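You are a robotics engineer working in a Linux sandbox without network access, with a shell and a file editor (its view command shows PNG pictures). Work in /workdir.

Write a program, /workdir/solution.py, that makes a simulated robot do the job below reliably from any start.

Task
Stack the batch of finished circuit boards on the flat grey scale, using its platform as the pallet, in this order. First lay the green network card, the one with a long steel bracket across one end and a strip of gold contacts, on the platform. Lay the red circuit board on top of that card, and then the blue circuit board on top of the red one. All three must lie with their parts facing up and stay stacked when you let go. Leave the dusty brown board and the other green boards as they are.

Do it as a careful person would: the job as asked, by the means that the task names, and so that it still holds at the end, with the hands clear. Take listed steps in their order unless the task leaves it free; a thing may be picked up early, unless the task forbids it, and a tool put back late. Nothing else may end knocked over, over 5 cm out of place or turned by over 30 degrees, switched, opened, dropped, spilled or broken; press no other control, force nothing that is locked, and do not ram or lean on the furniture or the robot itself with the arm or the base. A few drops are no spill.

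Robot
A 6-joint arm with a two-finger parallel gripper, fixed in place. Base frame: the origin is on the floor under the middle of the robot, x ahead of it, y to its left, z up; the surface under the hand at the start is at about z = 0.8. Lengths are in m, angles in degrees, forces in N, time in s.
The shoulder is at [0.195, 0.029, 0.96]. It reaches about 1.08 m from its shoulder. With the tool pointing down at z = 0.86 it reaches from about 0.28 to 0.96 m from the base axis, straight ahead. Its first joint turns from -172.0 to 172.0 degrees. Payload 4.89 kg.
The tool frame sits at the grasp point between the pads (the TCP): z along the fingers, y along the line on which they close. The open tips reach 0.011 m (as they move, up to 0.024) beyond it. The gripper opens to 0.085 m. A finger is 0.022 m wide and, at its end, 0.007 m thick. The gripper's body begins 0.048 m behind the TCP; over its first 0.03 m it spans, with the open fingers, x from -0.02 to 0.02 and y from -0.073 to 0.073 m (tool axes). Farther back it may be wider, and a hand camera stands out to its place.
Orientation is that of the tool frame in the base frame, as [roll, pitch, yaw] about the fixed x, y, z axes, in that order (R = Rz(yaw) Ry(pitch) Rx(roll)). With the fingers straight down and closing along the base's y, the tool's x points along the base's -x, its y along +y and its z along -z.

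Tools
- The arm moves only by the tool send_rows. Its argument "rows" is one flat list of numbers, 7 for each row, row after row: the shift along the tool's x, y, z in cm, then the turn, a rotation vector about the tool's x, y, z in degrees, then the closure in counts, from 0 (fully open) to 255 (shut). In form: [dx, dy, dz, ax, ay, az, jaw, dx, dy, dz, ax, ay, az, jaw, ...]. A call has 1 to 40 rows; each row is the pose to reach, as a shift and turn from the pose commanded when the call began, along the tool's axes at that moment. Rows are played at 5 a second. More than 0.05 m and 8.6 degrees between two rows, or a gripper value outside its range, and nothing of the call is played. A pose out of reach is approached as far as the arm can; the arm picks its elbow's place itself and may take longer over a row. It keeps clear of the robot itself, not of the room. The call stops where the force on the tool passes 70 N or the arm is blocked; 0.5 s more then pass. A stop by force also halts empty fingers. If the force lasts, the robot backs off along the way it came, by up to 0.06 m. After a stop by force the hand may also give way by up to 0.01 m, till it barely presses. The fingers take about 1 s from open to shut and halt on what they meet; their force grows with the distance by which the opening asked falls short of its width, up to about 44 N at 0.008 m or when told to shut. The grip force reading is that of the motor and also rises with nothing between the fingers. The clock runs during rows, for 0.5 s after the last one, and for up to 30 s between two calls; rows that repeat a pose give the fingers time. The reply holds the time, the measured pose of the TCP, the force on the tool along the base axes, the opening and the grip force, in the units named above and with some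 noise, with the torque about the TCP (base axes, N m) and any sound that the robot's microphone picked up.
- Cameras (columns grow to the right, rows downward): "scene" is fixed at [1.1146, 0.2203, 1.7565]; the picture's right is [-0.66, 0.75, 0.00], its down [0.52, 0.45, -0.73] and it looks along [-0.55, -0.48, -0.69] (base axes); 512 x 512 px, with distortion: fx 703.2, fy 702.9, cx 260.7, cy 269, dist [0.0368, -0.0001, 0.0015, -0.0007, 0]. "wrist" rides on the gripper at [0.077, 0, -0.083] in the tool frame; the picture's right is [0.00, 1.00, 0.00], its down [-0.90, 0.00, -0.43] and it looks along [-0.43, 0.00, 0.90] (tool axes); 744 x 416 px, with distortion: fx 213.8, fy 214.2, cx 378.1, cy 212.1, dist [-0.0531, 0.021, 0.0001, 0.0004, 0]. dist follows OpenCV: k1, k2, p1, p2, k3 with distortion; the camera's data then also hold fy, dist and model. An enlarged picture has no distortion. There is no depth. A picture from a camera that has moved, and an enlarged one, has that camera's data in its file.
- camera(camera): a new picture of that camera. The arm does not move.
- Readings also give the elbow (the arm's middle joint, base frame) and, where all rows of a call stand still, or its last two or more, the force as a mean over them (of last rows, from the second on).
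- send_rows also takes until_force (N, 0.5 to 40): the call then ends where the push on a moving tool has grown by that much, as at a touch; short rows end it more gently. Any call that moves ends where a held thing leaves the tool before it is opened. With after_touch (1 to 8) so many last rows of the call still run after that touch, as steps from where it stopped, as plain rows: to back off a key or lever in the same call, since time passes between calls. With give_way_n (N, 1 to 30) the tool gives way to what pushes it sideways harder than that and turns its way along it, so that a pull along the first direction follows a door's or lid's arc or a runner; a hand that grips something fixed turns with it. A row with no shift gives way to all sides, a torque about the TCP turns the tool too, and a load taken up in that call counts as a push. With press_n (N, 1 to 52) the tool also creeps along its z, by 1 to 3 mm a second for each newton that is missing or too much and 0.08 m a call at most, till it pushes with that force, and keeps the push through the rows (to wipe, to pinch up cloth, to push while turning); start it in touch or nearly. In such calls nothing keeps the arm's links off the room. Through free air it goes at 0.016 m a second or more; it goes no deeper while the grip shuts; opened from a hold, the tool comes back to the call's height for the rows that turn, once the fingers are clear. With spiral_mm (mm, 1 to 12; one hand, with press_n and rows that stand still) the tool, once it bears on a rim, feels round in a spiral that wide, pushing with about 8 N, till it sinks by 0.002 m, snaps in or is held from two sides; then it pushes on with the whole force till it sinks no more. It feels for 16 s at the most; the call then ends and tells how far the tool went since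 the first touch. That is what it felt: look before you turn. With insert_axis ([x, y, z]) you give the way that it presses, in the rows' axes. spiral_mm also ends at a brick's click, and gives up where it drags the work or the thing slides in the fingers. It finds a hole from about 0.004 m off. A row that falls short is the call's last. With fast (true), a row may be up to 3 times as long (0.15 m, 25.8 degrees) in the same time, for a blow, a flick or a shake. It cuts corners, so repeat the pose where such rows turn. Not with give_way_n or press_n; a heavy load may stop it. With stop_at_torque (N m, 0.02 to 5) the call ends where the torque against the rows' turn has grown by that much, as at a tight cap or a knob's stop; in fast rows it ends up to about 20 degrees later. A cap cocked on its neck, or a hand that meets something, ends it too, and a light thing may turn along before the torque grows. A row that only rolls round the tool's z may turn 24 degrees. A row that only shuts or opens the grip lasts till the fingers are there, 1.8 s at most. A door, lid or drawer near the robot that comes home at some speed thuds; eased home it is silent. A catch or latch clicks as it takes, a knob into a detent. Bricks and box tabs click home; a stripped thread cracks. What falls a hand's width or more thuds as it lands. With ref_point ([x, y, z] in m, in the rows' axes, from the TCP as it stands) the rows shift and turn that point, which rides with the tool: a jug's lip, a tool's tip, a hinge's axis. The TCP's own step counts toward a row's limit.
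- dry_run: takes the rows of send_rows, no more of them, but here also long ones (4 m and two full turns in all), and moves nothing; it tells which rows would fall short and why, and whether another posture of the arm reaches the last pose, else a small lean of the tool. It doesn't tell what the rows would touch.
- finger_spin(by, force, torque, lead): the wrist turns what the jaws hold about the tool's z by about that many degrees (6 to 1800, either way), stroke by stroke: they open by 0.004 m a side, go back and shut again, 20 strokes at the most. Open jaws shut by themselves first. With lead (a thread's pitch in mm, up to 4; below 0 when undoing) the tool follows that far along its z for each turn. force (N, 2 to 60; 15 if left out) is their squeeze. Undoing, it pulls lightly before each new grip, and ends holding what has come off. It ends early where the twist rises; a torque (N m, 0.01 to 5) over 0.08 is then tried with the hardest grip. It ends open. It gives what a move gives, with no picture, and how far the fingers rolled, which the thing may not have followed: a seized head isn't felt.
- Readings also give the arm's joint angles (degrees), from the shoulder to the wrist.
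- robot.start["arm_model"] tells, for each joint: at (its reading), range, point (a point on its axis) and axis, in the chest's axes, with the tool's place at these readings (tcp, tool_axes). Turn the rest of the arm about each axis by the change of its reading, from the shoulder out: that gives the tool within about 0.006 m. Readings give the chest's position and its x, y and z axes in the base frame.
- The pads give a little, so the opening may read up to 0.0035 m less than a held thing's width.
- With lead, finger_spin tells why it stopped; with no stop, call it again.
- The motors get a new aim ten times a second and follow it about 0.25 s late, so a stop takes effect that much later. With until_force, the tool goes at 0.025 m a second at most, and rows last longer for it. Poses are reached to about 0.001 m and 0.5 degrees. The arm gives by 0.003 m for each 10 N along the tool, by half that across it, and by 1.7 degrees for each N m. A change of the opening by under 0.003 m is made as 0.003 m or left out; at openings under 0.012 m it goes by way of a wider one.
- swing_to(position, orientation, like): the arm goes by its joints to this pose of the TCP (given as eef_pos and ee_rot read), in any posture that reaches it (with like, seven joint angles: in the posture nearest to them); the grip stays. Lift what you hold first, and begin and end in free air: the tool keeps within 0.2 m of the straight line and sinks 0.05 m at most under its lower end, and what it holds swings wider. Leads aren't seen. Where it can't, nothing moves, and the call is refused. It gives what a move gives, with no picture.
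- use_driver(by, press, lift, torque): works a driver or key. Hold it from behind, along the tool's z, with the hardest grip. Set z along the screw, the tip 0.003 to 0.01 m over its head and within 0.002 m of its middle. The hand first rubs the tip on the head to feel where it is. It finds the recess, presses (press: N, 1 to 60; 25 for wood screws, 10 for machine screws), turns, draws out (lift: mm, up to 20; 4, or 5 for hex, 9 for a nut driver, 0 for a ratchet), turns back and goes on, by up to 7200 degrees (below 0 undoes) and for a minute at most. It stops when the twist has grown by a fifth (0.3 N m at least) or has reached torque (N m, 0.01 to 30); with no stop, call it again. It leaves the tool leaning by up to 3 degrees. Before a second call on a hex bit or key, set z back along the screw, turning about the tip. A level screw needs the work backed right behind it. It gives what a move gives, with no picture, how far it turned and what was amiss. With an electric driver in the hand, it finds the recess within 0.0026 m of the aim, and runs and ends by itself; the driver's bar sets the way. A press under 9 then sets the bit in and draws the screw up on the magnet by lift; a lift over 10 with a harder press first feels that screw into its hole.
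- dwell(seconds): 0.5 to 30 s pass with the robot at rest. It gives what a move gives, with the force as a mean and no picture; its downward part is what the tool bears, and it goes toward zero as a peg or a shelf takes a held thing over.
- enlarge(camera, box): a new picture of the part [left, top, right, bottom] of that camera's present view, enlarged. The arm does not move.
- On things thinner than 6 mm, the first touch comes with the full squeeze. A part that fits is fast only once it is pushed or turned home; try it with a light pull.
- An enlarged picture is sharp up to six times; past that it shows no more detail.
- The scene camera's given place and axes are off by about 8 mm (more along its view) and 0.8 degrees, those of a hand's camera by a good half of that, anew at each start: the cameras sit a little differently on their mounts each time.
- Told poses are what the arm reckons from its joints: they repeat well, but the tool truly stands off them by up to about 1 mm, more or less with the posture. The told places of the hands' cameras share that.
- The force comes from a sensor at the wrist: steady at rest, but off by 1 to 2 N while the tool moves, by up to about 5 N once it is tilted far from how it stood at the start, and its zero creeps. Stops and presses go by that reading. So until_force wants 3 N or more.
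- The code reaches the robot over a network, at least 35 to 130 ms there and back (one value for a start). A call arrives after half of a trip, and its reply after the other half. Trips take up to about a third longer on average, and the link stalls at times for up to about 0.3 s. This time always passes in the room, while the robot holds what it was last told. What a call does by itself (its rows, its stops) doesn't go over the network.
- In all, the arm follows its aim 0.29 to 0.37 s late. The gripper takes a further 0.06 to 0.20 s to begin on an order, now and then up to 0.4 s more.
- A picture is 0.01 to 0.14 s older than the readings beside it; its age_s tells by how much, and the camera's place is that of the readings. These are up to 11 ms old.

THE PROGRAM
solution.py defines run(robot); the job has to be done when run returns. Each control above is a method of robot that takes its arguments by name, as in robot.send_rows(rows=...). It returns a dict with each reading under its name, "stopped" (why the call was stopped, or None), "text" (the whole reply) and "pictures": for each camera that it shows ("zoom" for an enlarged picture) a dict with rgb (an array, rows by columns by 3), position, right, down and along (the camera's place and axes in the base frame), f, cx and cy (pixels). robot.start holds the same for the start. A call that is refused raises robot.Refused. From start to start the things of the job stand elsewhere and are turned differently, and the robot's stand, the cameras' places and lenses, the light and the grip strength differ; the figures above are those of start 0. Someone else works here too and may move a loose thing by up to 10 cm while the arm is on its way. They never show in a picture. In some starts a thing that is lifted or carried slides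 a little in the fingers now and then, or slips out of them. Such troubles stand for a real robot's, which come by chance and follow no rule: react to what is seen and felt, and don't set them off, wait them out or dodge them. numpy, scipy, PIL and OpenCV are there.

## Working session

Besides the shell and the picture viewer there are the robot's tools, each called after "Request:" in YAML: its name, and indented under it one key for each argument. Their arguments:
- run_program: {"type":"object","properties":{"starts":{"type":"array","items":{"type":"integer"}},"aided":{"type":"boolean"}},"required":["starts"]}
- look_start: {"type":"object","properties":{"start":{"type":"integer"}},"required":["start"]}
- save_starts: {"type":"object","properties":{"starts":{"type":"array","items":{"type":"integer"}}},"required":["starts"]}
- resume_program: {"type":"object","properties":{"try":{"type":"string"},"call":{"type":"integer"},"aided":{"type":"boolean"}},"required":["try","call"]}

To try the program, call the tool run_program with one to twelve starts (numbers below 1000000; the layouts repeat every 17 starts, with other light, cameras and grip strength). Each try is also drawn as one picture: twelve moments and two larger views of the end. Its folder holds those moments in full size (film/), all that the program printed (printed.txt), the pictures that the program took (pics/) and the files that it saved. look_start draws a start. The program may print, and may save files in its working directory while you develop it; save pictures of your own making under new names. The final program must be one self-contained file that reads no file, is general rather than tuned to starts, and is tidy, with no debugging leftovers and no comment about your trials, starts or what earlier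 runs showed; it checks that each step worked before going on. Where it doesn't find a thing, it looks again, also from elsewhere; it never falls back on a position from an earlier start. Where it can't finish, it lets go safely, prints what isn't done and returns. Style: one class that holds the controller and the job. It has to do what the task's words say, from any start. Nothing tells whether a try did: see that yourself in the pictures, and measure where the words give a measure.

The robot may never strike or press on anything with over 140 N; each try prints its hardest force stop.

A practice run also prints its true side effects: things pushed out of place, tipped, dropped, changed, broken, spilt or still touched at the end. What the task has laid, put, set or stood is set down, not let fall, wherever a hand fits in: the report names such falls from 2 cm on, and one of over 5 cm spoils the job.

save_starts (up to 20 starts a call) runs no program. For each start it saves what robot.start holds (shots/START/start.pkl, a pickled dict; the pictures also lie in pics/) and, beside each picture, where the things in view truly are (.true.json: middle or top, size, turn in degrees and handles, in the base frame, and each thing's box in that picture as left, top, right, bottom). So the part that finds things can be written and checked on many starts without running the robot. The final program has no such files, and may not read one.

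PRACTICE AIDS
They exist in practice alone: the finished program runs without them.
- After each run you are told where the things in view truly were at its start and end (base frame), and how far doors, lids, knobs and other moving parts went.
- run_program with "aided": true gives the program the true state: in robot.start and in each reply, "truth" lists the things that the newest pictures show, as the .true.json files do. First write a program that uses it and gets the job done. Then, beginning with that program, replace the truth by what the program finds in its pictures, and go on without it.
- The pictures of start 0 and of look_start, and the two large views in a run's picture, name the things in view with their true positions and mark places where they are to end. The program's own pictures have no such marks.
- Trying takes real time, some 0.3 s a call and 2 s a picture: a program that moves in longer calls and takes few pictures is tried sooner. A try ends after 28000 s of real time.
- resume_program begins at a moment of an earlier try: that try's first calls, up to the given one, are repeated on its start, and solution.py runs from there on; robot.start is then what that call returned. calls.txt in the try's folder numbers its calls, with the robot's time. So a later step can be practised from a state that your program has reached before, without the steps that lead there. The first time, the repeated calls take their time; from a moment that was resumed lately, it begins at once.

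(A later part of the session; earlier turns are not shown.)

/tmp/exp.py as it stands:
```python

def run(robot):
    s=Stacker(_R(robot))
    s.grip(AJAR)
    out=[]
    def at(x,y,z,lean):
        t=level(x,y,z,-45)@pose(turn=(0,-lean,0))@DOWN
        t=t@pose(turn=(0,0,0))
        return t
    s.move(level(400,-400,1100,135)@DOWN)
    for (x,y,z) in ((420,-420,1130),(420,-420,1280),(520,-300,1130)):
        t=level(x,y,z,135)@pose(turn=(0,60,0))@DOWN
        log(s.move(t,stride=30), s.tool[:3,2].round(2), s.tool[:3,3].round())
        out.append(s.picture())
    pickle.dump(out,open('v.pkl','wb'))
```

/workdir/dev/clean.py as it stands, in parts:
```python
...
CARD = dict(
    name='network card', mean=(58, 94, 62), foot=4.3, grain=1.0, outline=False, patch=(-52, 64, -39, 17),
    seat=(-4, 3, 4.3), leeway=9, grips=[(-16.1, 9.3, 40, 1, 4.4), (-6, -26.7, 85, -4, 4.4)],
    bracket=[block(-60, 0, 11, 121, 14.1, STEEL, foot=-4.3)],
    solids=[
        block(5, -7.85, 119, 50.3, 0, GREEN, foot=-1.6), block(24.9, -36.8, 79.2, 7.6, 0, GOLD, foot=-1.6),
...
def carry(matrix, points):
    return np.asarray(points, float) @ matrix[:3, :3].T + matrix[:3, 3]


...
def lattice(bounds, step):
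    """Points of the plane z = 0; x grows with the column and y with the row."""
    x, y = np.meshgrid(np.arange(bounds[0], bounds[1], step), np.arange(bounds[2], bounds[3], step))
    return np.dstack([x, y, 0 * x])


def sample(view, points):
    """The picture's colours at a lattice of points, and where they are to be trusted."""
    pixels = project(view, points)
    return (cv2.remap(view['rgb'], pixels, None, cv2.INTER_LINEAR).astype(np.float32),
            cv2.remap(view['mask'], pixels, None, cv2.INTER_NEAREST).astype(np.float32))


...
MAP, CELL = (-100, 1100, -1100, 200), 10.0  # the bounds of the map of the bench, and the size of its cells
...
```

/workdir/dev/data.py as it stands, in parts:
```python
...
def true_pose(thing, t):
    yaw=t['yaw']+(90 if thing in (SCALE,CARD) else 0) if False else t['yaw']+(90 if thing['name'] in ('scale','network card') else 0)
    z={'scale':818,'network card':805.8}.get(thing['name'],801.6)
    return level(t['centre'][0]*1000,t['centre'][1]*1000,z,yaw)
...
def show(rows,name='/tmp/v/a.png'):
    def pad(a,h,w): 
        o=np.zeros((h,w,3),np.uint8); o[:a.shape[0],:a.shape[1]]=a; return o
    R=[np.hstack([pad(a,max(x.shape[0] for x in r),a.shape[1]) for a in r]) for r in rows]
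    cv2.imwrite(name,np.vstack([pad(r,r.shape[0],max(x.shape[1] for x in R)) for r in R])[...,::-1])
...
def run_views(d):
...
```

```bash
cd /workdir && cat dev/vision.py; cat dev/exp.py; cat dev/build; cat dev/hooks.py
```

```text
"""Stack the network card, the red board and the blue board on the scale.

Lengths are in mm and angles in degrees; a pose is a 4 x 4 matrix.  The frame of a board lies
in its top face, z up.  Things are found by fitting drawings of them to the pictures.
"""
import cv2
import numpy as np
from scipy.optimize import least_squares
from scipy.sparse import coo_matrix
from scipy.sparse.csgraph import dijkstra
from scipy.spatial.transform import Rotation

BENCH = 800.0  # the height of the bench top

# ---------------------------------------------------------------- drawings

BLACK, CHIP, GREY, PINS = (22, 24, 24), (52, 52, 56), (85, 95, 82), (85, 78, 85)
SILVER, STEEL, IVORY, TAN = (145, 145, 145), (95, 100, 80), (230, 220, 200), (135, 105, 78)
GOLD, BRASS, RUST = (195, 150, 62), (55, 44, 34), (88, 70, 52)
GREEN, DARK_GREEN, PALE_GREEN = (35, 115, 50), (25, 70, 35), (130, 180, 122)


def block(x, y, length, width, height, colour, side=None, foot=0.0):
    """A box as (outline, foot, height, top colour, side colour)."""
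    corners = np.array([(-1, -1), (1, -1), (1, 1), (-1, 1)]) * (length / 2, width / 2)
    return corners + (x, y), foot, height, colour, side or colour


def mark(x, y, length, width, colour, height=0.0):
    """A flat patch of colour."""
    return block(x, y, length, width, height, colour, foot=height)


def disc(x, y, diameter, height, colour, side=None):
    angles = np.linspace(0, 2 * np.pi, 12, endpoint=False)
    rim = np.c_[np.cos(angles), np.sin(angles)] * diameter / 2
    return rim + (x, y), 0.0, height, colour, side or colour


def rounded_slab(length, width, radius, depth, colour):
    angles = np.radians([90 * quarter + part for quarter in range(4) for part in range(0, 91, 15)])
    signs = np.repeat([(1, 1), (-1, 1), (-1, -1), (1, -1)], 7, axis=0)
    centres = signs * (length / 2 - radius, width / 2 - radius)
    return centres + radius * np.c_[np.cos(angles), np.sin(angles)], -depth, 0.0, colour, BLACK


def circuit_board(length, width, colour, marks, resistors, chips_along, chips_across, header, capacitors):
    """The solids of a board from its parts list, the low ones first."""
    solids = [block(0, 0, length, width, 0, colour, foot=-1.6), *marks]
    solids += [disc(i * (length / 2 - 4), j * (width / 2 - 4), 3, 0, BLACK) for i in (-1, 1) for j in (-1, 1)]
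    solids += [block(x, y, 6.5, 1.6, 2.2, TAN) for x, y in resistors]
    for chips, order in ((chips_along, 1), (chips_across, -1)):
        for x, y, size in chips:
            solids.append(block(x, y, *(size - 1, 8.6)[::order], 1.7, PINS))
            solids.append(block(x, y, *(size, 5.7)[::order], 2.7, CHIP, BLACK, foot=1.7))
    solids.append(block(*header, 24.4, 5, 5.5, BRASS, BLACK))
    return solids + [disc(x, y, 4.4, height, SILVER, BLACK) for x, y, height in capacitors]


# mean: the overall colour; foot: from the top face down to what it rests on; grain: the size of its detail;
# outline: whether its edge is matched too; patch: the rectangle to search for (left, right, near, far);
# seat: where it rests on the tallest parts of the thing below, and leeway: how far off that it may lie;
# grips: upright parts to pinch, as (x, y, yaw of the hand, shift of the pads along the part, width).
SCALE = dict(
    name='scale', mean=(120, 122, 122), foot=18.0, grain=2.0, outline=True, patch=(-120, 120, -95, 95),
    solids=[
        rounded_slab(220, 170, 20, 6, (120, 122, 122)), mark(89, 0, 6, 42, (138, 140, 140)),
        mark(-86.5, 0, 24, 60, (152, 168, 152)), mark(-85.5, 7, 14, 9, (95, 105, 95)),
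        mark(-88, -9, 14, 9, (95, 105, 95)), disc(-87.5, -55, 18, 2, CHIP), mark(-86.5, -55, 9, 3, SILVER, 2)])

CARD = dict(
    name='network card', mean=(58, 94, 62), foot=4.3, grain=1.0, outline=False, patch=(-52, 64, -39, 17),
    seat=(-4, 3, 4.3), leeway=9, grips=[(-16.1, 9.3, 40, 1, 4.4), (-6, -26.7, 85, -4, 4.4)],
    bracket=[block(-60, 0, 11, 121, 14.1, STEEL, foot=-4.3)],
    solids=[
        block(5, -7.85, 119, 50.3, 0, GREEN, foot=-1.6), block(24.9, -36.8, 79.2, 7.6, 0, GOLD, foot=-1.6),
        mark(-38.6, -9.2, 32, 34, DARK_GREEN), mark(-29.6, 15.9, 24.5, 2.5, PALE_GREEN),
        mark(19.2, -29.4, 19.5, 3, PALE_GREEN), mark(13.4, 2.5, 19, 2.5, PALE_GREEN),
        mark(27.2, -10.7, 3, 12.5, PALE_GREEN), mark(-5, -11.4, 5, 11.5, PALE_GREEN),
        mark(52.1, -24.4, 19, 1.5, PALE_GREEN), mark(0.7, -37, 0.8, 7, GREY), mark(49, -37, 0.8, 7, GREY),
        block(1.5, 9, 8, 7, 1, (110, 110, 72)), block(-11.4, -23.4, 7, 3, 1, BLACK),
        block(38.1, -14.4, 3, 4.5, 1, BLACK), disc(-46.5, 12.8, 6, 0.5, STEEL), disc(-46, -27.7, 5.5, 0.5, STEEL),
        block(10.8, -11.4, 23, 19, 1, (145, 132, 114)), block(10.2, -11.7, 20, 14, 2, CHIP, foot=1),
        mark(9.9, -10.4, 13, 2.5, SILVER, 2), block(26.4, 10, 5, 10, 3, STEEL, BLACK),
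        block(16.4, 12.5, 9.5, 8, 5.3, IVORY, STEEL), block(53.2, -0.4, 18, 37, 4.5, GREY, BLACK),
        mark(53.5, -1, 12.5, 36, BLACK, 4.5), mark(53, -7.7, 7.5, 15.5, DARK_GREEN, 3),
        block(-31.8, -11.6, 14.5, 19.5, 5, BLACK), mark(-30.6, -11.6, 4, 16.5, GREY, 5),
        block(-49, 4.3, 11, 7, 5, BLACK), disc(-16.1, 9.3, 4.4, 9.3, STEEL, BLACK),
        disc(-6, -26.7, 4.4, 9.3, STEEL, BLACK), disc(39.5, -8.7, 4.4, 9.3, STEEL, BLACK),
        block(-47.5, -11.9, 15, 15.5, 11.5, GREY, BLACK), mark(-44.8, -11.7, 10, 8.5, TAN, 11.5)])

RED = dict(
    name='red board', mean=(90, 55, 56), foot=1.6, grain=1.0, outline=False, patch=(-56, 56, -35, 35),
    seat=(18, -10, 10.9), leeway=6,
    grips=[(34.5, -24.1, 180, 0, 5), (-11.8, -21.5, 0, 2, 5.6), (41.8, 15.8, 180, -5, 5.6)],
    solids=circuit_board(
        112, 70, (100, 38, 40), marks=[mark(0, -32, 24, 2, (160, 96, 96))],
        resistors=[(-39.2, 24.4), (-40.8, 7.7), (20.3, 19.8), (-6.4, -6.2), (11.6, -5.7), (-21.4, -15.8),
                   (0, -23.9), (1, -28), (-32.8, -31.7)],
        chips_along=[(-20.4, 28.5, 24.5), (-33.2, -6.3, 17.2), (9.5, -15.3, 17.2)],
        chips_across=[(-23.6, 14.9, 17.5), (6.1, 27.1, 10), (31.1, 9.2, 17.2)], header=(34.5, -24.1),
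        capacitors=[(29.3, -3.1, 5.5), (41.8, 15.8, 7.4), (-35.7, 18.3, 7.4), (-11.8, -21.5, 7.4)]))

BLUE = dict(
    name='blue board', mean=(62, 70, 94), foot=1.6, grain=1.0, outline=False, patch=(-48, 48, -34, 34),
    seat=(0, 0, 9.7), leeway=8,
    grips=[(-22.2, -6.2, 5, 4, 4.4), (1.8, 23.8, 180, 6, 5), (43.2, -20.8, 180, -5, 5.6)],
    solids=circuit_board(
        96, 68, (22, 50, 105),
        marks=[mark(0, -31, 22, 2.5, (80, 120, 175)), mark(1.6, -8.7, 23, 11, RUST), mark(14.8, -5.6, 8, 6.5, RUST)],
        resistors=[(-22.7, 29.8), (-18.3, 19), (-26.2, 10.6), (1.6, 8.1), (24.4, 23.6), (-35.9, -16.7),
                   (-31.7, -20.5), (-30.2, -24.4), (1.3, -25.9)],
        chips_along=[(-33.6, 19.8, 20), (16.8, 16.2, 20), (26.2, -25.4, 20)],
        chips_across=[(-36.2, -3.5, 19.5), (35.4, 19.6, 9.7), (31.9, -3.7, 24.8)], header=(1.8, 23.8),
        capacitors=[(-22.2, -6.2, 6.4), (-35.8, 29, 6.6), (43.2, -20.8, 8)]))

# ---------------------------------------------------------------- geometry


def pose(position=(0, 0, 0), turn=(0, 0, 0)):
    """The pose at a position, turned by a rotation vector."""
    matrix = np.eye(4)
    matrix[:3, :3] = Rotation.from_rotvec(turn, degrees=True).as_matrix()
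    matrix[:3, 3] = position
    return matrix


def level(x, y, z, yaw=0.0):
    return pose((x, y, z), (0, 0, yaw))


def raised(matrix, height):
    return pose((0, 0, height)) @ matrix


def backed(tool, distance):
    """A pose of the tool, drawn back along its fingers."""
    return tool @ pose((0, 0, -distance))


def inverse(matrix):
    return np.linalg.inv(matrix)


def carry(matrix, points):
    return np.asarray(points, float) @ matrix[:3, :3].T + matrix[:3, 3]


def turn_of(matrix):
    return Rotation.from_matrix(matrix[:3, :3]).as_rotvec(degrees=True)


def yaw_of(matrix):
    return np.degrees(np.arctan2(matrix[1, 0], matrix[0, 0]))


def tilt_of(matrix):
    return np.degrees(np.arccos(min(1.0, abs(matrix[2, 2]))))


def levelled(matrix):
    return level(*matrix[:3, 3], yaw_of(matrix))


def apart(one, other):
    """The distance between two poses as seen from above."""
    return np.linalg.norm(one[:2, 3] - other[:2, 3])


def wrap(angle):
    return (angle + 180) % 360 - 180


def askew(one, other):
    """The angle between two poses as seen from above."""
    return abs(wrap(yaw_of(one) - yaw_of(other)))


def corners_of(solids):
    return np.vstack([np.c_[rim, np.full(len(rim), z)] for rim, foot, top, *_ in solids for z in (foot, top)])


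def hull_of(thing):
    """All corners of a thing, in its own frame."""
    return corners_of(thing['solids'] + thing.get('bracket', []))

# ---------------------------------------------------------------- pictures


# The part of the wrist picture that the nearly shut fingers hide, in units of the focal length.
FINGERS = np.array([(-0.22, 0.07), (0.22, 0.07), (0.32, 0.23), (0.32, 0.36), (0.55, 0.35), (1.2, 1.05),
                    (-1.2, 1.05), (-0.55, 0.35), (-0.32, 0.36), (-0.32, 0.23)])

# From red, green and blue to brightness, red against green, and yellow against blue.
OPPONENT = np.float32([(0.33, 1.0, 0.5), (0.33, -1.0, 0.5), (0.33, 0.0, -1.0)])


def make_view(picture):
    """A wrist picture with its camera's pose, its lens and a mask of the pixels that can be used."""
    camera = pose(1000 * np.asarray(picture['position']))
    camera[:3, :3] = Rotation.from_matrix(np.c_[picture['right'], picture['down'], picture['along']]).as_matrix()
    view = dict(rgb=picture['rgb'], camera=camera, dist=picture.get('dist', (0,) * 5),
                focal=np.array([picture['f'], picture.get('fy', picture['f'])]),
                centre=np.array([picture['cx'], picture['cy']]))
    view['mask'] = np.zeros(view['rgb'].shape[:2], np.uint8)
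    view['mask'][2:-2, 2:-2] = 1
    cv2.fillPoly(view['mask'], [np.int32(FINGERS * view['focal'] + view['centre'])], 0)
    return view


def project(view, points):
    """The pixels at which points of the base frame show."""
    local = carry(inverse(view['camera']), points).astype(np.float32)
    depth = np.maximum(local[..., 2], 1e-3)
    x, y = np.clip(local[..., 0] / depth, -3, 3), np.clip(local[..., 1] / depth, -3, 3)
    k1, k2, p1, p2, k3 = view['dist']
    r2 = np.minimum(x * x + y * y, 2 * np.sum((view['centre'] / view['focal']) ** 2))
    radial = 1 + r2 * (k1 + r2 * (k2 + r2 * k3))
    bent = np.stack([x * radial + 2 * p1 * x * y + p2 * (r2 + 2 * x * x),
                     y * radial + 2 * p2 * x * y + p1 * (r2 + 2 * y * y)], -1)
    return (bent * view['focal'] + view['centre']).astype(np.float32)


def lattice(bounds, step):
    """Points of the plane z = 0; x grows with the column and y with the row."""
    x, y = np.meshgrid(np.arange(bounds[0], bounds[1], step), np.arange(bounds[2], bounds[3], step))
    return np.dstack([x, y, 0 * x])


def sample(view, points):
    """The picture's colours at a lattice of points, and where they are to be trusted."""
    pixels = project(view, points)
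    return (cv2.remap(view['rgb'], pixels, None, cv2.INTER_LINEAR).astype(np.float32),
            cv2.remap(view['mask'], pixels, None, cv2.INTER_NEAREST).astype(np.float32))


def hide(view, thing, where):
    """The view without the pixels that a thing covers."""
    mask = view['mask'].copy()
    outline = cv2.convexHull(np.int32(project(view, carry(where, hull_of(thing)))))
    cv2.fillConvexPoly(mask, outline, 0)
    cv2.polylines(mask, [outline], True, 0, 9)
    return dict(view, mask=mask)


def blur(image, sigma):
    return cv2.GaussianBlur(image, (0, 0), sigma, borderType=cv2.BORDER_CONSTANT)


def smooth(image, mask, sigma):
    """A blur that draws only on the masked pixels."""
    return blur(image * mask[..., None], sigma) / (blur(mask, sigma)[..., None] + 1e-6)


def tone(rgb):
    """Logarithmic brightness, in which a shadow is a mere offset."""
    return np.log(rgb + 25.0)

# ---------------------------------------------------------------- fitting drawings to pictures


def render(thing, eye, bounds, step):
    """The thing as seen from the eye, cast onto its top face: colours, and its cover as a fourth channel."""
    fine = 0.25 * thing['grain']
    factor = int(round(step / fine))
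    rows, columns = lattice(bounds, step).shape[:2]
    origin = np.array([bounds[0], bounds[2]]) - (step - fine) / 2
    canvas = np.zeros((rows * factor, columns * factor, 4), np.uint8)
    for rim, foot, top, colour, side in thing['solids']:
        low, high = [np.int32(16 * (eye[:2] + (rim - eye[:2]) * eye[2] / (eye[2] - z) - origin) / fine)
                     for z in (foot, top)]
        cv2.fillConvexPoly(canvas, cv2.convexHull(np.vstack([low, high])), (*side, 255), shift=4)
        cv2.fillConvexPoly(canvas, high, (*colour, 255), shift=4)
    return cv2.resize(canvas / np.float32((1, 1, 1, 255)), (columns, rows), interpolation=cv2.INTER_AREA)


def bounds_of(thing, margin):
    corners = corners_of(thing['solids'])
    low, high = corners.min(0) - margin, corners.max(0) + margin
    return low[0], high[0], low[1], high[1]


def pattern(rgb, mask, fine, coarse):
    """Local contrast in brightness and two colour axes, with strong edges tamed."""
    detail = tone(smooth(rgb, mask, fine))
    return np.tanh((detail - smooth(detail, mask, coarse)) @ OPPONENT / 0.25) * mask[..., None]


def colour_match(thing, mean):
    """From 1 to 0 as a mean colour departs from the hue of the thing."""
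    hue, own = [tone(np.float32(colour)) @ OPPONENT[:, 1:] for colour in (mean, thing['mean'])]
    return np.exp(-((hue - own) ** 2).sum(-1) / (0.12 + 0.3 * own @ own))


def overlay(thing, view, where, step, ring):
    """The picture and the drawing on one lattice of the thing's face, and the mask to compare them in.

    The mask reaches past the thing's edge by the width of the ring, or stays inside by a negative one.
    """
    bounds = bounds_of(thing, 12 * thing['grain'])
    points = lattice(bounds, step)
    eye = carry(inverse(where), view['camera'][:3, 3])
    photo, visible = sample(view, carry(where, points))
    if eye[2] < 30:
        eye[2], visible = 30, 0 * visible
    drawing = render(thing, eye, bounds, step)
    inside = np.float32(drawing[..., 3] > 0.5)
    face = visible * inside > 0
    if face.any():
        gain = drawing[face][:, :3].mean() / (photo[face].mean() + 1)
        outside = visible * (1 - cv2.dilate(inside, np.ones((5, 5))))
        drawing[..., :3] += (1 - drawing[..., 3:]) * gain * smooth(photo, outside, 4 * thing['grain'] / step)
    kernel = np.ones((2 * int(abs(ring) / step + 0.5) + 1,) * 2)
    mask = visible * (cv2.dilate(inside, kernel) if ring > 0 else cv2.erode(inside, kernel))
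    return points, eye, photo, drawing, mask, face.sum() / inside.sum()


def linearise(thing, view, where, sigma):
    """Normal equations for the change of pose that best lays the recoloured drawing on the picture."""
    step = max(0.5 * thing['grain'], sigma / 2)
< truncated lines 321-324 >
...s(6)
    both = smooth(np.dstack([photo, drawing]), mask, sigma / step)
    both[..., :6] = tone(both[..., :6])
    both -= smooth(both, mask, (3 * sigma + 4 * thing['grain']) / step)
    shown, drawn = both[used][:, :3], both[used][:, 3:]
    weight = np.ones(len(shown), np.float32)
    for _ in range(2):
        weighted = drawn.T * weight
        mix = np.linalg.solve(weighted @ drawn + 1e-5 * len(drawn) * np.eye(4), weighted @ shown)
        error = shown - drawn @ mix
        square = (error ** 2).sum(1)
        spread = 4 * np.median(square) + 1e-6
        weight = 1 / (1 + square / spread)
    down, right = [slope[used] for slope in np.gradient(both[..., 3:] @ mix, step, axis=(0, 1))]
    x, y = points[used][:, :1], points[used][:, 1:2]
    up = (right * (x - eye[0]) + down * (y - eye[1])) / eye[2]
    turns = np.radians(1) * np.stack([up * y, -up * x, down * x - right * y], -1)
    jacobian = -np.concatenate([np.stack([right, down, up], -1), turns], -1)
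    weighted = (jacobian * (weight / spread * (step / sigma) ** 2 / 4)[:, None, None]).reshape(-1, 6).T
    return weighted @ jacobian.reshape(-1, 6), weighted @ error.ravel()


def refine(thing, views, where, sigmas=(4, 2, 1), slack=(10, 6)):
    """Fit a thing's pose to views, from coarse to fine; slack is how far its height and tilt may be off."""
    guess = where
    stiffness = np.diag(1 / np.array([50, 50, slack[0], slack[1], slack[1], 50.0]) ** 2)
    for sigma in np.multiply(sigmas, thing['grain']):
        for _ in range(6):
            terms = [linearise(thing, view, where, sigma) for view in views]
            off = inverse(where) @ guess
            change = np.linalg.solve(stiffness + sum(term[0] for term in terms),
                                     stiffness @ np.r_[off[:3, 3], turn_of(off)] + sum(term[1] for term in terms))
            change /= max(1, np.abs(change).max() / (3 * sigma))
            where = where @ pose(change[:3], change[3:])
            if np.abs(change).max() < 0.1 * sigma:
                break
    return where


def judge(thing, view, where):
    """How well the thing's face matches the picture at this pose, and what share of it is in view."""
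    ring = 2 if thing['outline'] else -1.5
    _, _, photo, drawing, mask, seen = overlay(thing, view, where, 0.5 * thing['grain'], ring)
    if mask.sum() < 1000:
        return 0.0, seen
    shown, drawn = [pattern(rgb, mask, 2.5, 12) for rgb in (photo, drawing[..., :3])]
    likeness = (shown * drawn).sum() / (np.sqrt((shown ** 2).sum() * (drawn ** 2).sum()) + 1e-6)
    return float(likeness * colour_match(thing, photo[mask > 0].mean(0)) ** 0.5), seen


def score_of(result):
    return result[0]


def candidates(thing, view, centre, radius, height, count=3):
    """The level poses round a place at which the thing's drawing best matches the picture."""
    step = 2.0 * thing['grain']
    drawing = render(thing, np.array([0, 0, 1e4]), thing['patch'], step)
    colours = drawing[..., :3] + (1 - drawing[..., 3:]) * np.float32((35, 45, 62))
    template = pattern(colours, np.ones(colours.shape[:2], np.float32), 1, 5)
    reach = radius + np.abs(thing['patch']).max()
    photo, visible = sample(view, lattice((-reach, reach, -reach, reach), step / 2) + (*centre[:2], height))
    size = (len(photo) // 2,) * 2
    photo = cv2.resize(photo, size, interpolation=cv2.INTER_AREA)
    visible = np.float32(cv2.resize(visible, size, interpolation=cv2.INTER_AREA) > 0.99)
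    layers = np.dstack([pattern(photo, visible, 1, 5), colour_match(thing, smooth(photo, visible, 7)) * visible])
    middle, shape = (size[0] - 1) / 2, template.shape[1::-1]
    norm = np.sqrt((template ** 2).sum() * template[..., 0].size)
    peaks = []
    for yaw in range(0, 360, 6):
        turned = cv2.warpAffine(layers, cv2.getRotationMatrix2D((middle, middle), yaw, 1), size)
        image = np.ascontiguousarray(turned[..., :3])
        scores = cv2.matchTemplate(image, template, cv2.TM_CCORR) / norm
        energy, colour = [cv2.blur(layer, shape, anchor=(0, 0))[:len(scores), :scores.shape[1]]
                          for layer in ((image ** 2).sum(2), turned[..., 3])]
        _, score, _, corner = cv2.minMaxLoc(scores / np.sqrt(energy + 0.02) * np.sqrt(np.abs(colour)))
        shift = (np.array(corner) - middle) * step - thing['patch'][::2]
        peaks.append((score, level(*centre[:2], height, yaw) @ pose((*shift, 0))))
    best = []
    for score, where in sorted(peaks, key=score_of, reverse=True):
        if all(apart(where, other) > 15 or askew(where, other) > 20 for _, other in best):
            best.append((score, where))
    return best[:count]


def match(thing, view, guesses, slack=(10, 6)):
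    """The best of the guesses after fitting, as (score, share in view, pose)."""
    fits = []
    for guess in guesses:
        for sigmas in ((2, 1), (4, 2, 1)):
            where = refine(thing, [view], guess, sigmas, slack)
            score, seen = judge(thing, view, where)
            possible = seen > 0.25 and where[2, 3] > BENCH + thing['foot'] - 10
            fits.append((score if possible else 0.0, seen, where))
            if score > 0.6:
                break
    return max(fits, key=score_of)


def search(thing, view, centre, radius, anyhow):
    """The best match round a place, for a thing flat on the bench or else lying anyhow, on or against others."""
    heights = BENCH + thing['foot'] + np.array((0, 18, 36) if anyhow else (0,))
    peaks = [peak for height in heights for peak in candidates(thing, view, centre, radius, height)]
    guesses = [where for _, where in sorted(peaks, key=score_of, reverse=True)[:4]]
    return match(thing, view, guesses, slack=(15, 15) if anyhow else (3, 2))

# ---------------------------------------------------------------- the bench


MAP, CELL = (-100, 1100, -1100, 200), 10.0  # the bounds of the map of the bench, and the size of its cells


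def calibrate(views):
    """The error of the wrist camera's told pose, from marks on the bench that several views share.

    Returns the correction and the number of marks that agree with it.
    """
    sift = cv2.SIFT_create(3000, contrastThreshold=0.02)
    marks = []
    for view in views:
        step = (view['camera'][2, 3] - BENCH) / 280
        points = lattice((-280 * step, 280 * step) * 2, step) + (*view['camera'][:2, 3], BENCH)
        photo, visible = sample(view, points)
        grey = photo.mean(2)
        grey -= cv2.GaussianBlur(grey, (0, 0), 10)
        grey /= np.sqrt(cv2.GaussianBlur(grey * grey, (0, 0), 20)) + 2
        inner = cv2.erode(np.uint8(visible), np.ones((9, 9)))
        keys, codes = sift.detectAndCompute(np.uint8(np.clip(128 + 40 * grey, 0, 255)), inner)
        if len(keys) > 1:
            places = points[0, 0] + step * np.array([(key.pt[0] - 0.25, key.pt[1] - 0.25, 0) for key in keys])
            marks.append((view['camera'], places, codes))
    pairs = []
    for index, (camera, places, codes) in enumerate(marks):
        for other, other_places, other_codes in marks[:index]:
            near = np.uint8(np.linalg.norm(places[:, None] - other_places, axis=2) < 30)
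            matches = [two[0] for two in cv2.BFMatcher().knnMatch(codes, other_codes, 2, mask=near)
                       if len(two) == 2 and two[0].distance < 0.7 * two[1].distance]
            pairs.append(((camera, places[[match.queryIdx for match in matches]]),
                          (other, other_places[[match.trainIdx for match in matches]])))

    def on_bench(camera, places, correction):
        eye = (camera @ correction)[:3, 3]
        rays = carry(camera @ correction @ inverse(camera), places) - eye
        return eye[:2] + rays[:, :2] * (BENCH - eye[2]) / rays[:, 2:]

    def misfit(values):
        correction = pose(values[:3], values[3:])
        gaps = [(on_bench(*one, correction) - on_bench(*two, correction)).ravel() for one, two in pairs]
        return np.concatenate(gaps + [values / (50, 50, 50, 5, 5, 5)])

    values = np.zeros(6)
    for tolerance in (4, 1.5, 0.5):
        values = least_squares(misfit, values, loss='cauchy', f_scale=tolerance).x
    return pose(values[:3], values[3:]), int(np.sum(np.linalg.norm(misfit(values).reshape(-1, 2), axis=1) < 1))


def relief(views):
    """The height of each cell of the map over the bench, by stereo; NaN where the views don't tell."""
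    flat = []
    for view in views:
        mask = np.float32(view['mask'])
        detail = tone(smooth(np.float32(view['rgb']), mask, 0.8))
        detail -= smooth(detail, mask, 6)
        contrast = np.sqrt(smooth(detail * detail, mask, 5).mean(2, keepdims=True))
        flat.append(dict(view, rgb=detail / (contrast + 0.03)))
    points = lattice(MAP, CELL / 4)
    heights = np.arange(0, 64, 4.0)
    agreement = []
    for height in heights:
        layers, masks = map(np.array, zip(*[sample(view, points + (0, 0, BENCH + height)) for view in flat]))
        layers *= masks[..., None]
        products = (layers.sum(0) ** 2 - (layers ** 2).sum(0)).mean(2)
        pairs = masks.sum(0) ** 2 - masks.sum(0)
        agreement.append((blur(products, 3) / (blur(pairs, 3) + 1))[::4, ::4] - 0.0015 * height)
    best = cv2.medianBlur(np.float32(heights[np.argmax(agreement, 0)]), 3)
    return np.where(np.max(agreement, 0) > 0.07, best, np.nan)


def cell_of(xy):
    """The row and column of a place on the map."""
    x, y = np.clip(xy[:2], MAP[::2], np.subtract(MAP[1::2], CELL))
    return int(round((y - MAP[2]) / CELL)), int(round((x - MAP[0]) / CELL))


def risk_of(heights):
    """How bad a landing place each cell would be for a board: 1 for the bare bench."""
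    return 1 + cv2.GaussianBlur(np.nan_to_num(heights, nan=15.0) ** 2, (0, 0), 30 / CELL) / 25


def plan_route(heights, start, goal):
    """Points (x, y, free height) of a way from start to goal that keeps over bare bench where it can."""
    risk = risk_of(heights)
    index = np.arange(risk.size).reshape(risk.shape)
    inner = index[2:-2, 2:-2].ravel()
    moves = [(0, 1), (1, 0), (1, 1), (1, -1), (1, 2), (1, -2), (2, 1), (2, -1)]
    tails = np.tile(inner, len(moves))
    heads = np.concatenate([inner + row * risk.shape[1] + column for row, column in moves])
    costs = np.repeat(np.linalg.norm(moves, axis=1), len(inner)) * (risk.flat[tails] + risk.flat[heads])
    graph = coo_matrix((costs, (tails, heads)), shape=(risk.size,) * 2).tocsr()
    onward = dijkstra(graph, directed=False, indices=index[cell_of(goal)], return_predecessors=True)[1]
    cells = [index[cell_of(start)]]
    while onward[cells[-1]] >= 0:
        cells.append(onward[cells[-1]])
    way = np.vstack([start[:2], lattice(MAP, CELL).reshape(-1, 3)[cells[1:-1], :2], goal[:2]])
    for _ in range(4):
        way[1:-1] = (way[:-2] + way[1:-1] + way[2:]) / 3
    footprint = cv2.getStructuringElement(cv2.MORPH_ELLIPSE, (15, 15))
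    tallest = cv2.dilate(np.nan_to_num(heights, nan=24.0), footprint)
    free = np.clip([1.3 * tallest[cell_of(point)] + 15 for point in way], 30, 70)
    free = (free - 0.4 * np.linalg.norm(way[:, None] - way, axis=2)).max(1)
    return np.c_[way, BENCH + free]

CARD['grips']=[(-55.5,36,-90,0,1.0)]
_ch2=Stacker.check_hold
def _check2(self):
    log('   gap',self.gap,self.pinched)
    if self.gap<0.4*self.pinched: self.lose(); return None
    return _ch2(self)
Stacker.check_hold=_check2
def _stack(self):
    self.survey(); self.find(SCALE)
    for _ in range(5):
        self.work()
        if self.stacked: return
Stacker.stack_all=_stack
#!/bin/bash
cd /workdir; cat dev/vision.py dev/job.py > dev/clean.py
if [ "$1" = final ]; then cp dev/clean.py solution.py; else cat dev/clean.py dev/hooks.py $1 > solution.py; fi
python -m py_compile solution.py && (python -m pyflakes dev/clean.py 2>/dev/null; true)


import pickle, time, builtins
_N={'scale':'parts scale','network card':'network card','red board':'donor board','blue board':'blue circuit board'}
_S={'truth':{},'t':0,'n':0,'call':0,'cap':260,'views':[]}
def log(*a):
    with open('log.txt','a') as f: builtins.print('%5.1f c%d'%(_S['t'],_S['call']),*a,file=f)
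print=lambda *a: log('>>',*a)
def _p(W): return '(%.1f %.1f %.1f y%.1f t%.1f)'%(*W[:3,3],yaw_of(W),tilt_of(W))
def _t(th,W=None):
    t=_S['truth'].get(_N[th['name']])
    if not t: return ''
    yaw=wrap(t['yaw']+(90 if th['name'][0] in 'sn' else 0))
    if W is None: return 'T(%d %d %d y%d t%d)'%(*np.round(np.array(t['centre'])*1000),yaw,t['tilt'])
    return 'dT(%.1f %.1f y%.1f; z%d t%d)'%(W[0,3]-t['centre'][0]*1000,W[1,3]-t['centre'][1]*1000,wrap(yaw_of(W)-yaw),t['centre'][2]*1000,t['tilt'])
class _R:
    def __init__(s,r): s.r=r; s.start=r.start; s.Refused=r.Refused
    def camera(s,**k):
        r=s.r.camera(**k); _S['call']+=1; _S['truth']={t['name']:t for t in r.get('truth',[])}; return r
    def send_rows(s,**k):
        if _S['call']>_S['cap']: raise KeyboardInterrupt('dev cap')
        r=s.r.send_rows(**k); _S['call']+=1; _S['t']=r['time_s']
        if r['stopped'] or 'out of reach' in r['text'] or 'until_force' in k or 'thud' in r['text'] or 'leant' in r['text'] or abs(r['finger_gap']-_S.get('gap',0))>0.0007:
            log('   rows',len(k['rows'])//7,'z%.1f'%(r['eef_pos'][2]*1000),'F',r.get('mean force',r['wrist_force'])[2],'gap',r['finger_gap'],(r['stopped'] or '')[-40:],'REACH' if 'out of reach' in r['text'] else '','THUD' if 'thud' in r['text'] else '', 'LEANT' if 'leant' in r['text'] else '')
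        _S['gap']=r['finger_gap']
        return r
_match=match
def match(th,view,guesses,**k):
    r=_match(th,view,guesses,**k); log('   match',th['name'][:4],'v%s'%view.get('id'),len(guesses),'%.2f %.2f'%r[:2],_p(r[2]),_t(th,r[2])); return r
_cal=calibrate
def calibrate(v):
    r=_cal(v); log('cal',np.round(r[0][:3,3],1),np.round(turn_of(r[0]),2),r[1]); return r
_plan=plan_route
def plan_route(h,a,b):
    r=_plan(h,a,b); log('   route',np.int32(r[::max(1,len(r)//5)]).tolist()); _S.setdefault('routes',[]).append((h,r)); return r
def _wrap(name):
    f=getattr(Stacker,name)
    def g(self,*a,**k):
        log(name,*[x['name'] if isinstance(x,dict) else _p(x) for x in a]); return f(self,*a,**k)
    setattr(Stacker,name,g)
for _n in ('find','pick_up','haul','set_down','park'): _wrap(_n)
_pic=Stacker.picture
def _picture(self):
    v=_pic(self); v['id']=_S['call']; _S['views'].append({k:x for k,x in dict(v,tool=self.tool,truth=_S['truth'],held=self.held and self.held['name']).items() if k not in ('rgb','mask')}); return v
Stacker.picture=_picture
_ch=Stacker.check_hold
def _check(self):
    a=self.in_hand; r=_ch(self)
    if r is not None: o=inverse(a)@self.in_hand; log('   hand change',np.round(o[:3,3],1),np.round(turn_of(o),1))
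    return r
Stacker.check_hold=_check
def run(robot):
    t=time.process_time(); s=Stacker(_R(robot))
    try: s.run()
    except KeyboardInterrupt: log('DEV CAP')
    finally:
        pickle.dump(dict(views=_S['views'],C=s.correction,routes=_S.get('routes'),heights=s.heights),open('state.pkl','wb')); log('cpu',round(time.process_time()-t))
```

```bash
cd /workdir && ls; ls runs | tail -50; cat dev/sum; cat dev/py; cat /tmp/r.py; cat /tmp/m.py
```

```text
__pycache__
dev
pics
runs
shots
solution.py
start0
023_start34
023_start35
023_start36
023_start37
023_start40
023_start42
023_start43
023_start48
024_start102
024_start103
024_start104
024_start105
024_start106
024_start107
024_start108
024_start109
024_start110
024_start111
024_start112
024_start113
025_start114
025_start115
025_start116
025_start117
025_start118
025_start119
025_start120
025_start121
025_start122
025_start123
025_start124
025_start125
026_start126
026_start127
026_start128
026_start129
026_start130
026_start131
026_start132
026_start133
026_start134
026_start135
027_start110
027_start126
028_start111
028_start113
028_start127
028_start27
028_start29
028_start30
#!/usr/bin/env python
import sys,re,glob
for pat in sys.argv[1:]:
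  for d in sorted(glob.glob('/workdir/runs/%s*'%pat)):
    print('==',d.split('/')[-1]); L=open(d+'/log.txt').read().splitlines(); gap=None
    for i,l in enumerate(L):
        m=re.search(r'match (\w+) +v(\d+) (\d+) (\S+) (\S+)',l); keep=False
        if m:
            sc=float(m[4]); e=re.search(r'dT\((\S+) (\S+) y(\S+);',l)
            big=e and (abs(float(e[1]))>3.5 or abs(float(e[2]))>3.5 or abs(float(e[3]))>2.5)
            keep=int(m[2])>13 and (sc<0.6 or (big and m[1]!='scal'))
            t=re.search(r' t(\d+)\)$',l)
            if t and int(t[1])>3 and int(m[2])>13: keep=True
        elif 'hand change' in l:
            keep=max(abs(float(x)) for x in re.findall(r'-?\d+\.\d*',l.split('change')[1]))>3
        elif re.search('>>|REACH|THUD|LEANT|blocked|park|CAP|cal |cpu|pick_up|left',l): keep=True
        elif 'rows' in l and 'line' not in l and len(l.split('gap')[1].split())>1: keep=True
        if keep: print(re.sub(r' +',' ',l)[:150])
#!/bin/bash
cd /workdir; PYTHONPATH=$PYTHONPATH:/workdir/dev exec python "$@"
from data import *
d=sys.argv[1]; b=[float(x) for x in sys.argv[2].split(',')]; step=float(sys.argv[3])
ims=[]
for i in sys.argv[4:]:
    j=json.load(open(f'{d}/pics/{int(i):03d}_wrist.json')); j['rgb']=cv2.imread(f'{d}/pics/{int(i):03d}_wrist.png')[...,::-1].copy()
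    v=make_view(j); p,vis=sample(v,lattice(b,step)+(0,0,806)); im=np.uint8(p[::-1]).copy()
    cv2.putText(im,i,(5,20),0,0.6,(255,255,0),2); ims.append(im)
show([ims[k:k+4] for k in range(0,len(ims),4)])
import cv2,sys,numpy as np,json
d=sys.argv[1]; ids=sys.argv[2:]
ims=[]
for i in ids:
    im=cv2.imread(f'{d}/pics/{int(i):03d}_wrist.png'); j=json.load(open(f'{d}/pics/{int(i):03d}_wrist.json'))
    cv2.putText(im,i+' '+str(np.round(np.array(j['position'])*1000).astype(int)),(5,20),0,0.6,(0,255,255),2); ims.append(im)
while len(ims)%2: ims.append(ims[0]*0)
cv2.imwrite('/tmp/v/a.png',np.vstack([np.hstack(ims[k:k+2]) for k in range(0,len(ims),2)]))
```

View /workdir/start0/pics/000_scene.png

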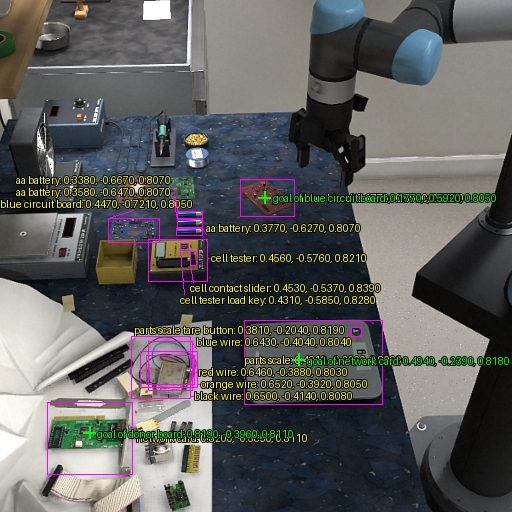

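```bash
cd /workdir && cat dev/data.py | head -60; ls runs/027_start110 runs/028_start30 runs/024_start110; ls runs/027_start110/pics | head -30; cat shots/8/*scene*.true.json | head -c 3000
```

```text
import pickle, glob, json, sys, time
sys.path.insert(0,'/workdir/dev')
from vision import *
NAMES={'scale':'parts scale','network card':'network card','red board':'donor board','blue board':'blue circuit board'}
def true_pose(thing, t):
    yaw=t['yaw']+(90 if thing in (SCALE,CARD) else 0) if False else t['yaw']+(90 if thing['name'] in ('scale','network card') else 0)
    z={'scale':818,'network card':805.8}.get(thing['name'],801.6)
    return level(t['centre'][0]*1000,t['centre'][1]*1000,z,yaw)
def load_run(d):
    v=pickle.load(open(d+'/views.pkl','rb'))
    views=[make_view(x[1]) for x in v]; T={}
    for x in v: T.update({t['name']:t for t in x[2]})
    return views,T,v
def err(W,Tr):
    o=inverse(Tr)@W; return np.round(np.r_[o[:3,3],turn_of(o)],1)
np.set_printoptions(suppress=True,linewidth=200)
def pair(th,view,W,step=0.25,m=8,gain=1.0):
    b=bounds_of(th,m); step*=th['grain']
    eye=carry(inverse(W),view['camera'][:3,3])
    d=render(th,eye,b,step); p,vis=sample(view,carry(W,lattice(b,step)))
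    p=np.clip(p*gain,0,255)*(0.5+0.5*vis[...,None])
    return np.uint8(p[::-1]),np.uint8(d[::-1,:,:3]+(1-d[::-1,:,3:])*90)
def show(rows,name='/tmp/v/a.png'):
    def pad(a,h,w): 
        o=np.zeros((h,w,3),np.uint8); o[:a.shape[0],:a.shape[1]]=a; return o
    R=[np.hstack([pad(a,max(x.shape[0] for x in r),a.shape[1]) for a in r]) for r in rows]
    cv2.imwrite(name,np.vstack([pad(r,r.shape[0],max(x.shape[1] for x in R)) for r in R])[...,::-1])
def cal_run(d):
    views,T,raw=load_run(d); C=np.load(d+'/C.npy')
    for v in views: v['camera']=v['camera']@C
    return views,T
def run_views(d):
    st=pickle.load(open(d+'/state.pkl','rb')); fs=sorted(glob.glob(d+'/pics/*_wrist.png'),key=lambda f:int(f.split('/')[-1].split('_')[0]))[1:]
    out={}
    for i,(v,f) in enumerate(zip(st['views'],fs)):
        v=dict(v); v['rgb']=cv2.imread(f)[...,::-1].copy()
        if i<6: v['camera']=v['camera']@st['C']
        v['mask']=np.zeros(v['rgb'].shape[:2],np.uint8); v['mask'][2:-2,2:-2]=1
        cv2.fillPoly(v['mask'],[np.int32(FINGERS*v['focal']+v['centre'])],0); out[v['id']]=v
    return out,st
runs/024_start110:
calls.txt
film
film.png
pics
printed.txt
solution.py

runs/027_start110:
calls.txt
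film
film.png
log.txt
pics
printed.txt
solution.py
state.pkl

runs/028_start30:
calls.txt
film
film.png
log.txt
pics
printed.txt
solution.py
state.pkl
000_scene.json
000_scene.png
000_wrist.json
000_wrist.png
004_wrist.json
004_wrist.png
006_wrist.json
006_wrist.png
009_wrist.json
009_wrist.png
011_wrist.json
011_wrist.png
014_wrist.json
014_wrist.png
016_wrist.json
016_wrist.png
019_wrist.json
019_wrist.png
022_wrist.json
022_wrist.png
027_wrist.json
027_wrist.png
032_wrist.json
032_wrist.png
034_wrist.json
034_wrist.png
038_wrist.json
038_wrist.png
040_wrist.json
040_wrist.pngcat: 'shots/8/*scene*.true.json': No such file or directory
```

```bash
cd /workdir && ls shots | head -30; cat > /tmp/mos.py <<'E'
from data import *
rows=[]
for d in sys.argv[1:]:
    V,st=run_views(d); views=list(V.values())[:6]
    b=(350,1050,-700,0); step=1.2
    pts=lattice(b,step)+(0,0,804)
    best=np.full(pts.shape[:2],1e9); im=np.zeros(pts.shape,np.float32)
    for v in views:
        p,vis=sample(v,pts); dist=np.linalg.norm(pts-v['camera'][:3,3],axis=2)+1e5*(1-vis)
        m=dist<best; best[m]=dist[m]; im[m]=p[m]
    im=np.uint8(im).copy()
    h,r=st['routes'][0]
    cv2.polylines(im,[np.int32((r[:,:2]-(b[0],b[2]))/step)],False,(255,0,255),2)
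    hh=np.nan_to_num(h,nan=-10); hm=cv2.applyColorMap(np.uint8(np.clip((hh+10)*4,0,255)),cv2.COLORMAP_JET)[...,::-1]
    hm=cv2.remap(np.ascontiguousarray(hm),np.float32((pts[...,:2]-(MAP[0],MAP[2]))/CELL),None,cv2.INTER_NEAREST)
    cv2.polylines(hm,[np.int32((r[:,:2]-(b[0],b[2]))/step)],False,(255,0,255),2)
    rows.append([im[::-1],hm[::-1]])
show([[r[0] for r in rows],[r[1] for r in rows]])
E
dev/py /tmp/mos.py runs/027_start110 runs/027_start126 runs/028_start30
```

```text
0
1
10
11
12
13
14
15
16
2
3
4
5
6
7
8
9
```

View /tmp/v/a.png

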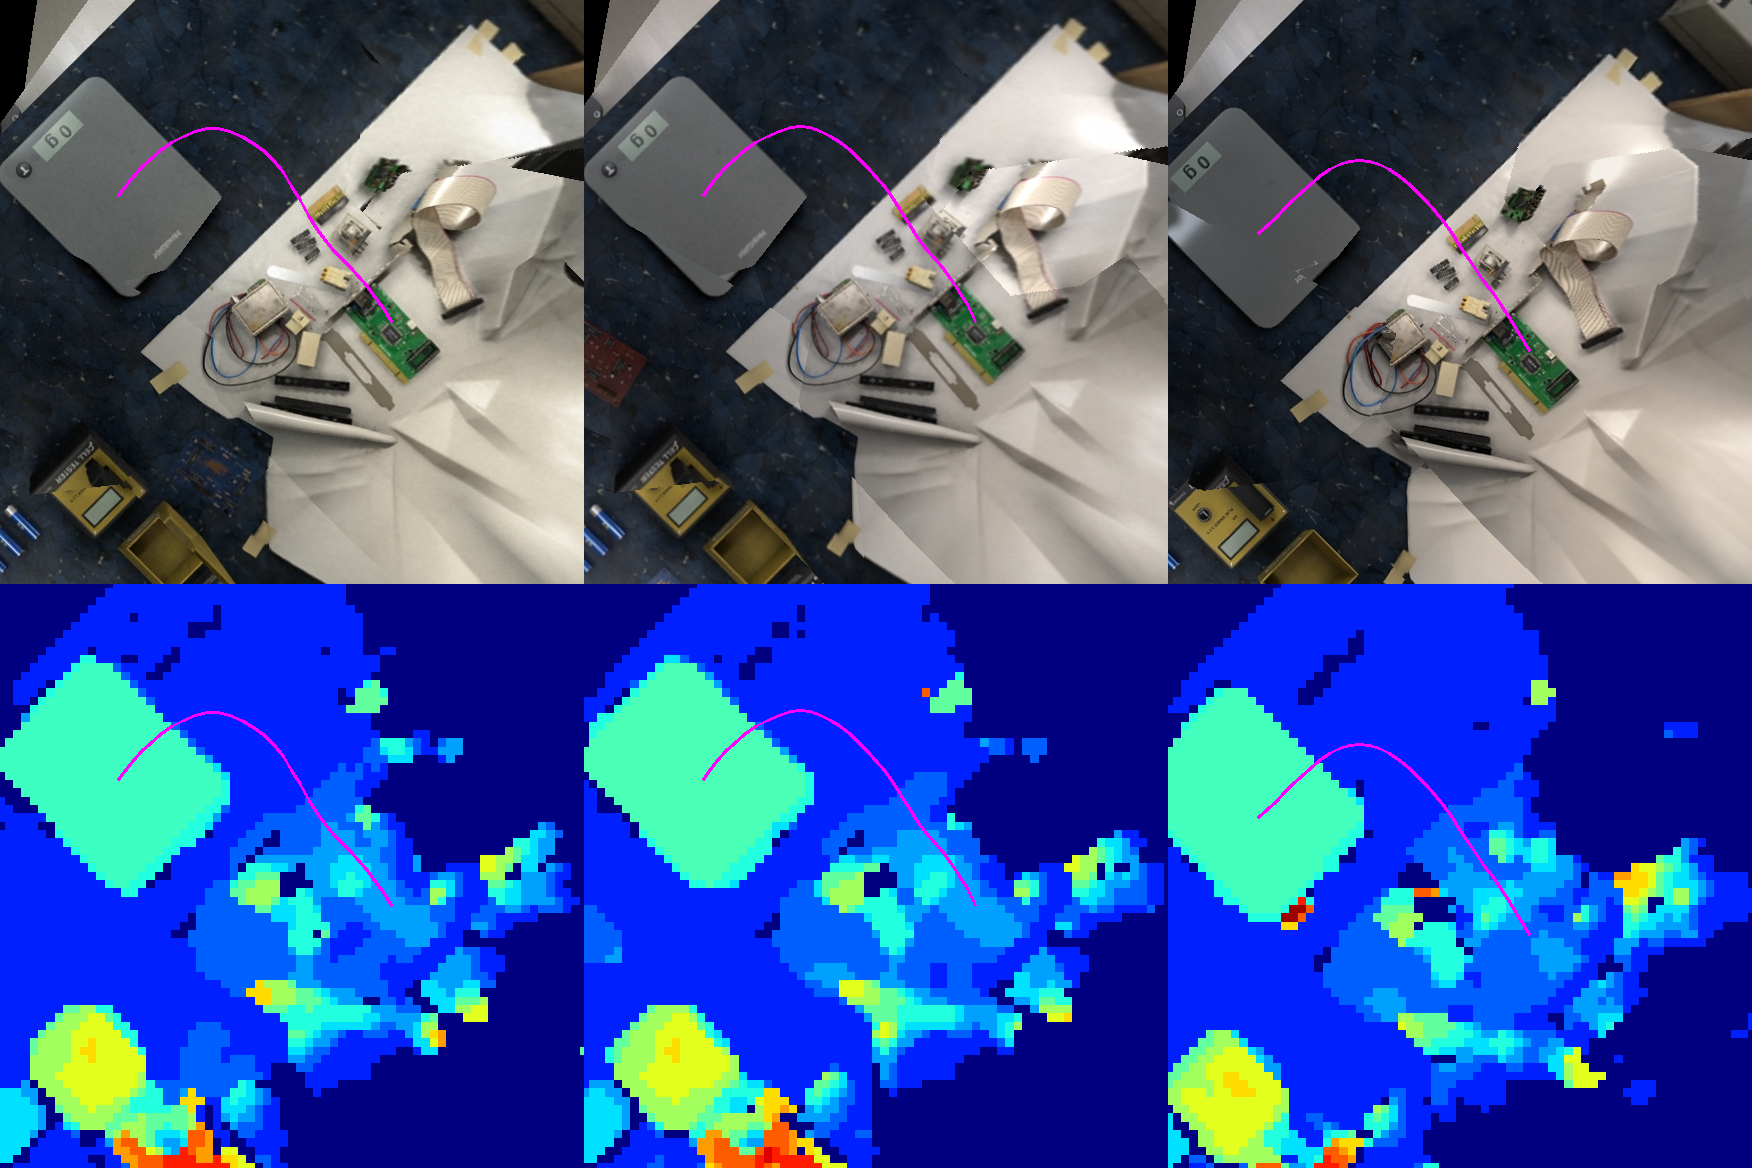

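```bash
cd /workdir && ls -d runs/022* runs/023* runs/028* runs/021* | tr '\n' ' '; cat > /tmp/nb.py <<'E'
from data import *
ims=[]
for d in sys.argv[1:]:
    V,st=run_views(d)
    for v in list(V.values())[6:]:
        t=v['truth'].get('network card')
        if t and not v['held'] and np.linalg.norm(v['camera'][:2,3]-np.array(t['centre'][:2])*1000)<110 and v['camera'][2,3]<990:
            W=true_pose(CARD,t); b=(-120,80,-80,90); s=0.45
            p,vis=sample(v,carry(W,lattice(b,s))); im=np.uint8(p).copy()
            f=lambda x,y:(int((x-b[0])/s),int((y-b[2])/s))
            for y,c in ((36,(255,0,255)),(22,(0,255,255))):
                for sg in (-1,1): cv2.rectangle(im,f(-55.5+sg*7.5,y-11),f(-55.5+sg*14.5,y+11),c,1)
            im=im[::-1].copy(); cv2.putText(im,d[-8:],(5,20),0,0.6,(255,0,0),2); ims.append(im); break
show([ims[k:k+4] for k in range(0,len(ims),4)])
E
dev/py /tmp/nb.py runs/023_start3[4567] runs/023_start4[0238] runs/028_start111 runs/028_start113 runs/028_start27 runs/028_start29
```

```text
runs/021_start1 runs/021_start4 runs/021_start5 runs/021_start7 runs/022_start19 runs/022_start20 runs/022_start23 runs/022_start25 runs/022_start26 runs/022_start27 runs/022_start28 runs/022_start29 runs/022_start30 runs/022_start31 runs/022_start32 runs/022_start33 runs/023_start34 runs/023_start35 runs/023_start36 runs/023_start37 runs/023_start40 runs/023_start42 runs/023_start43 runs/023_start48 runs/028_start111 runs/028_start113 runs/028_start127 runs/028_start27 runs/028_start29 runs/028_start30 
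```

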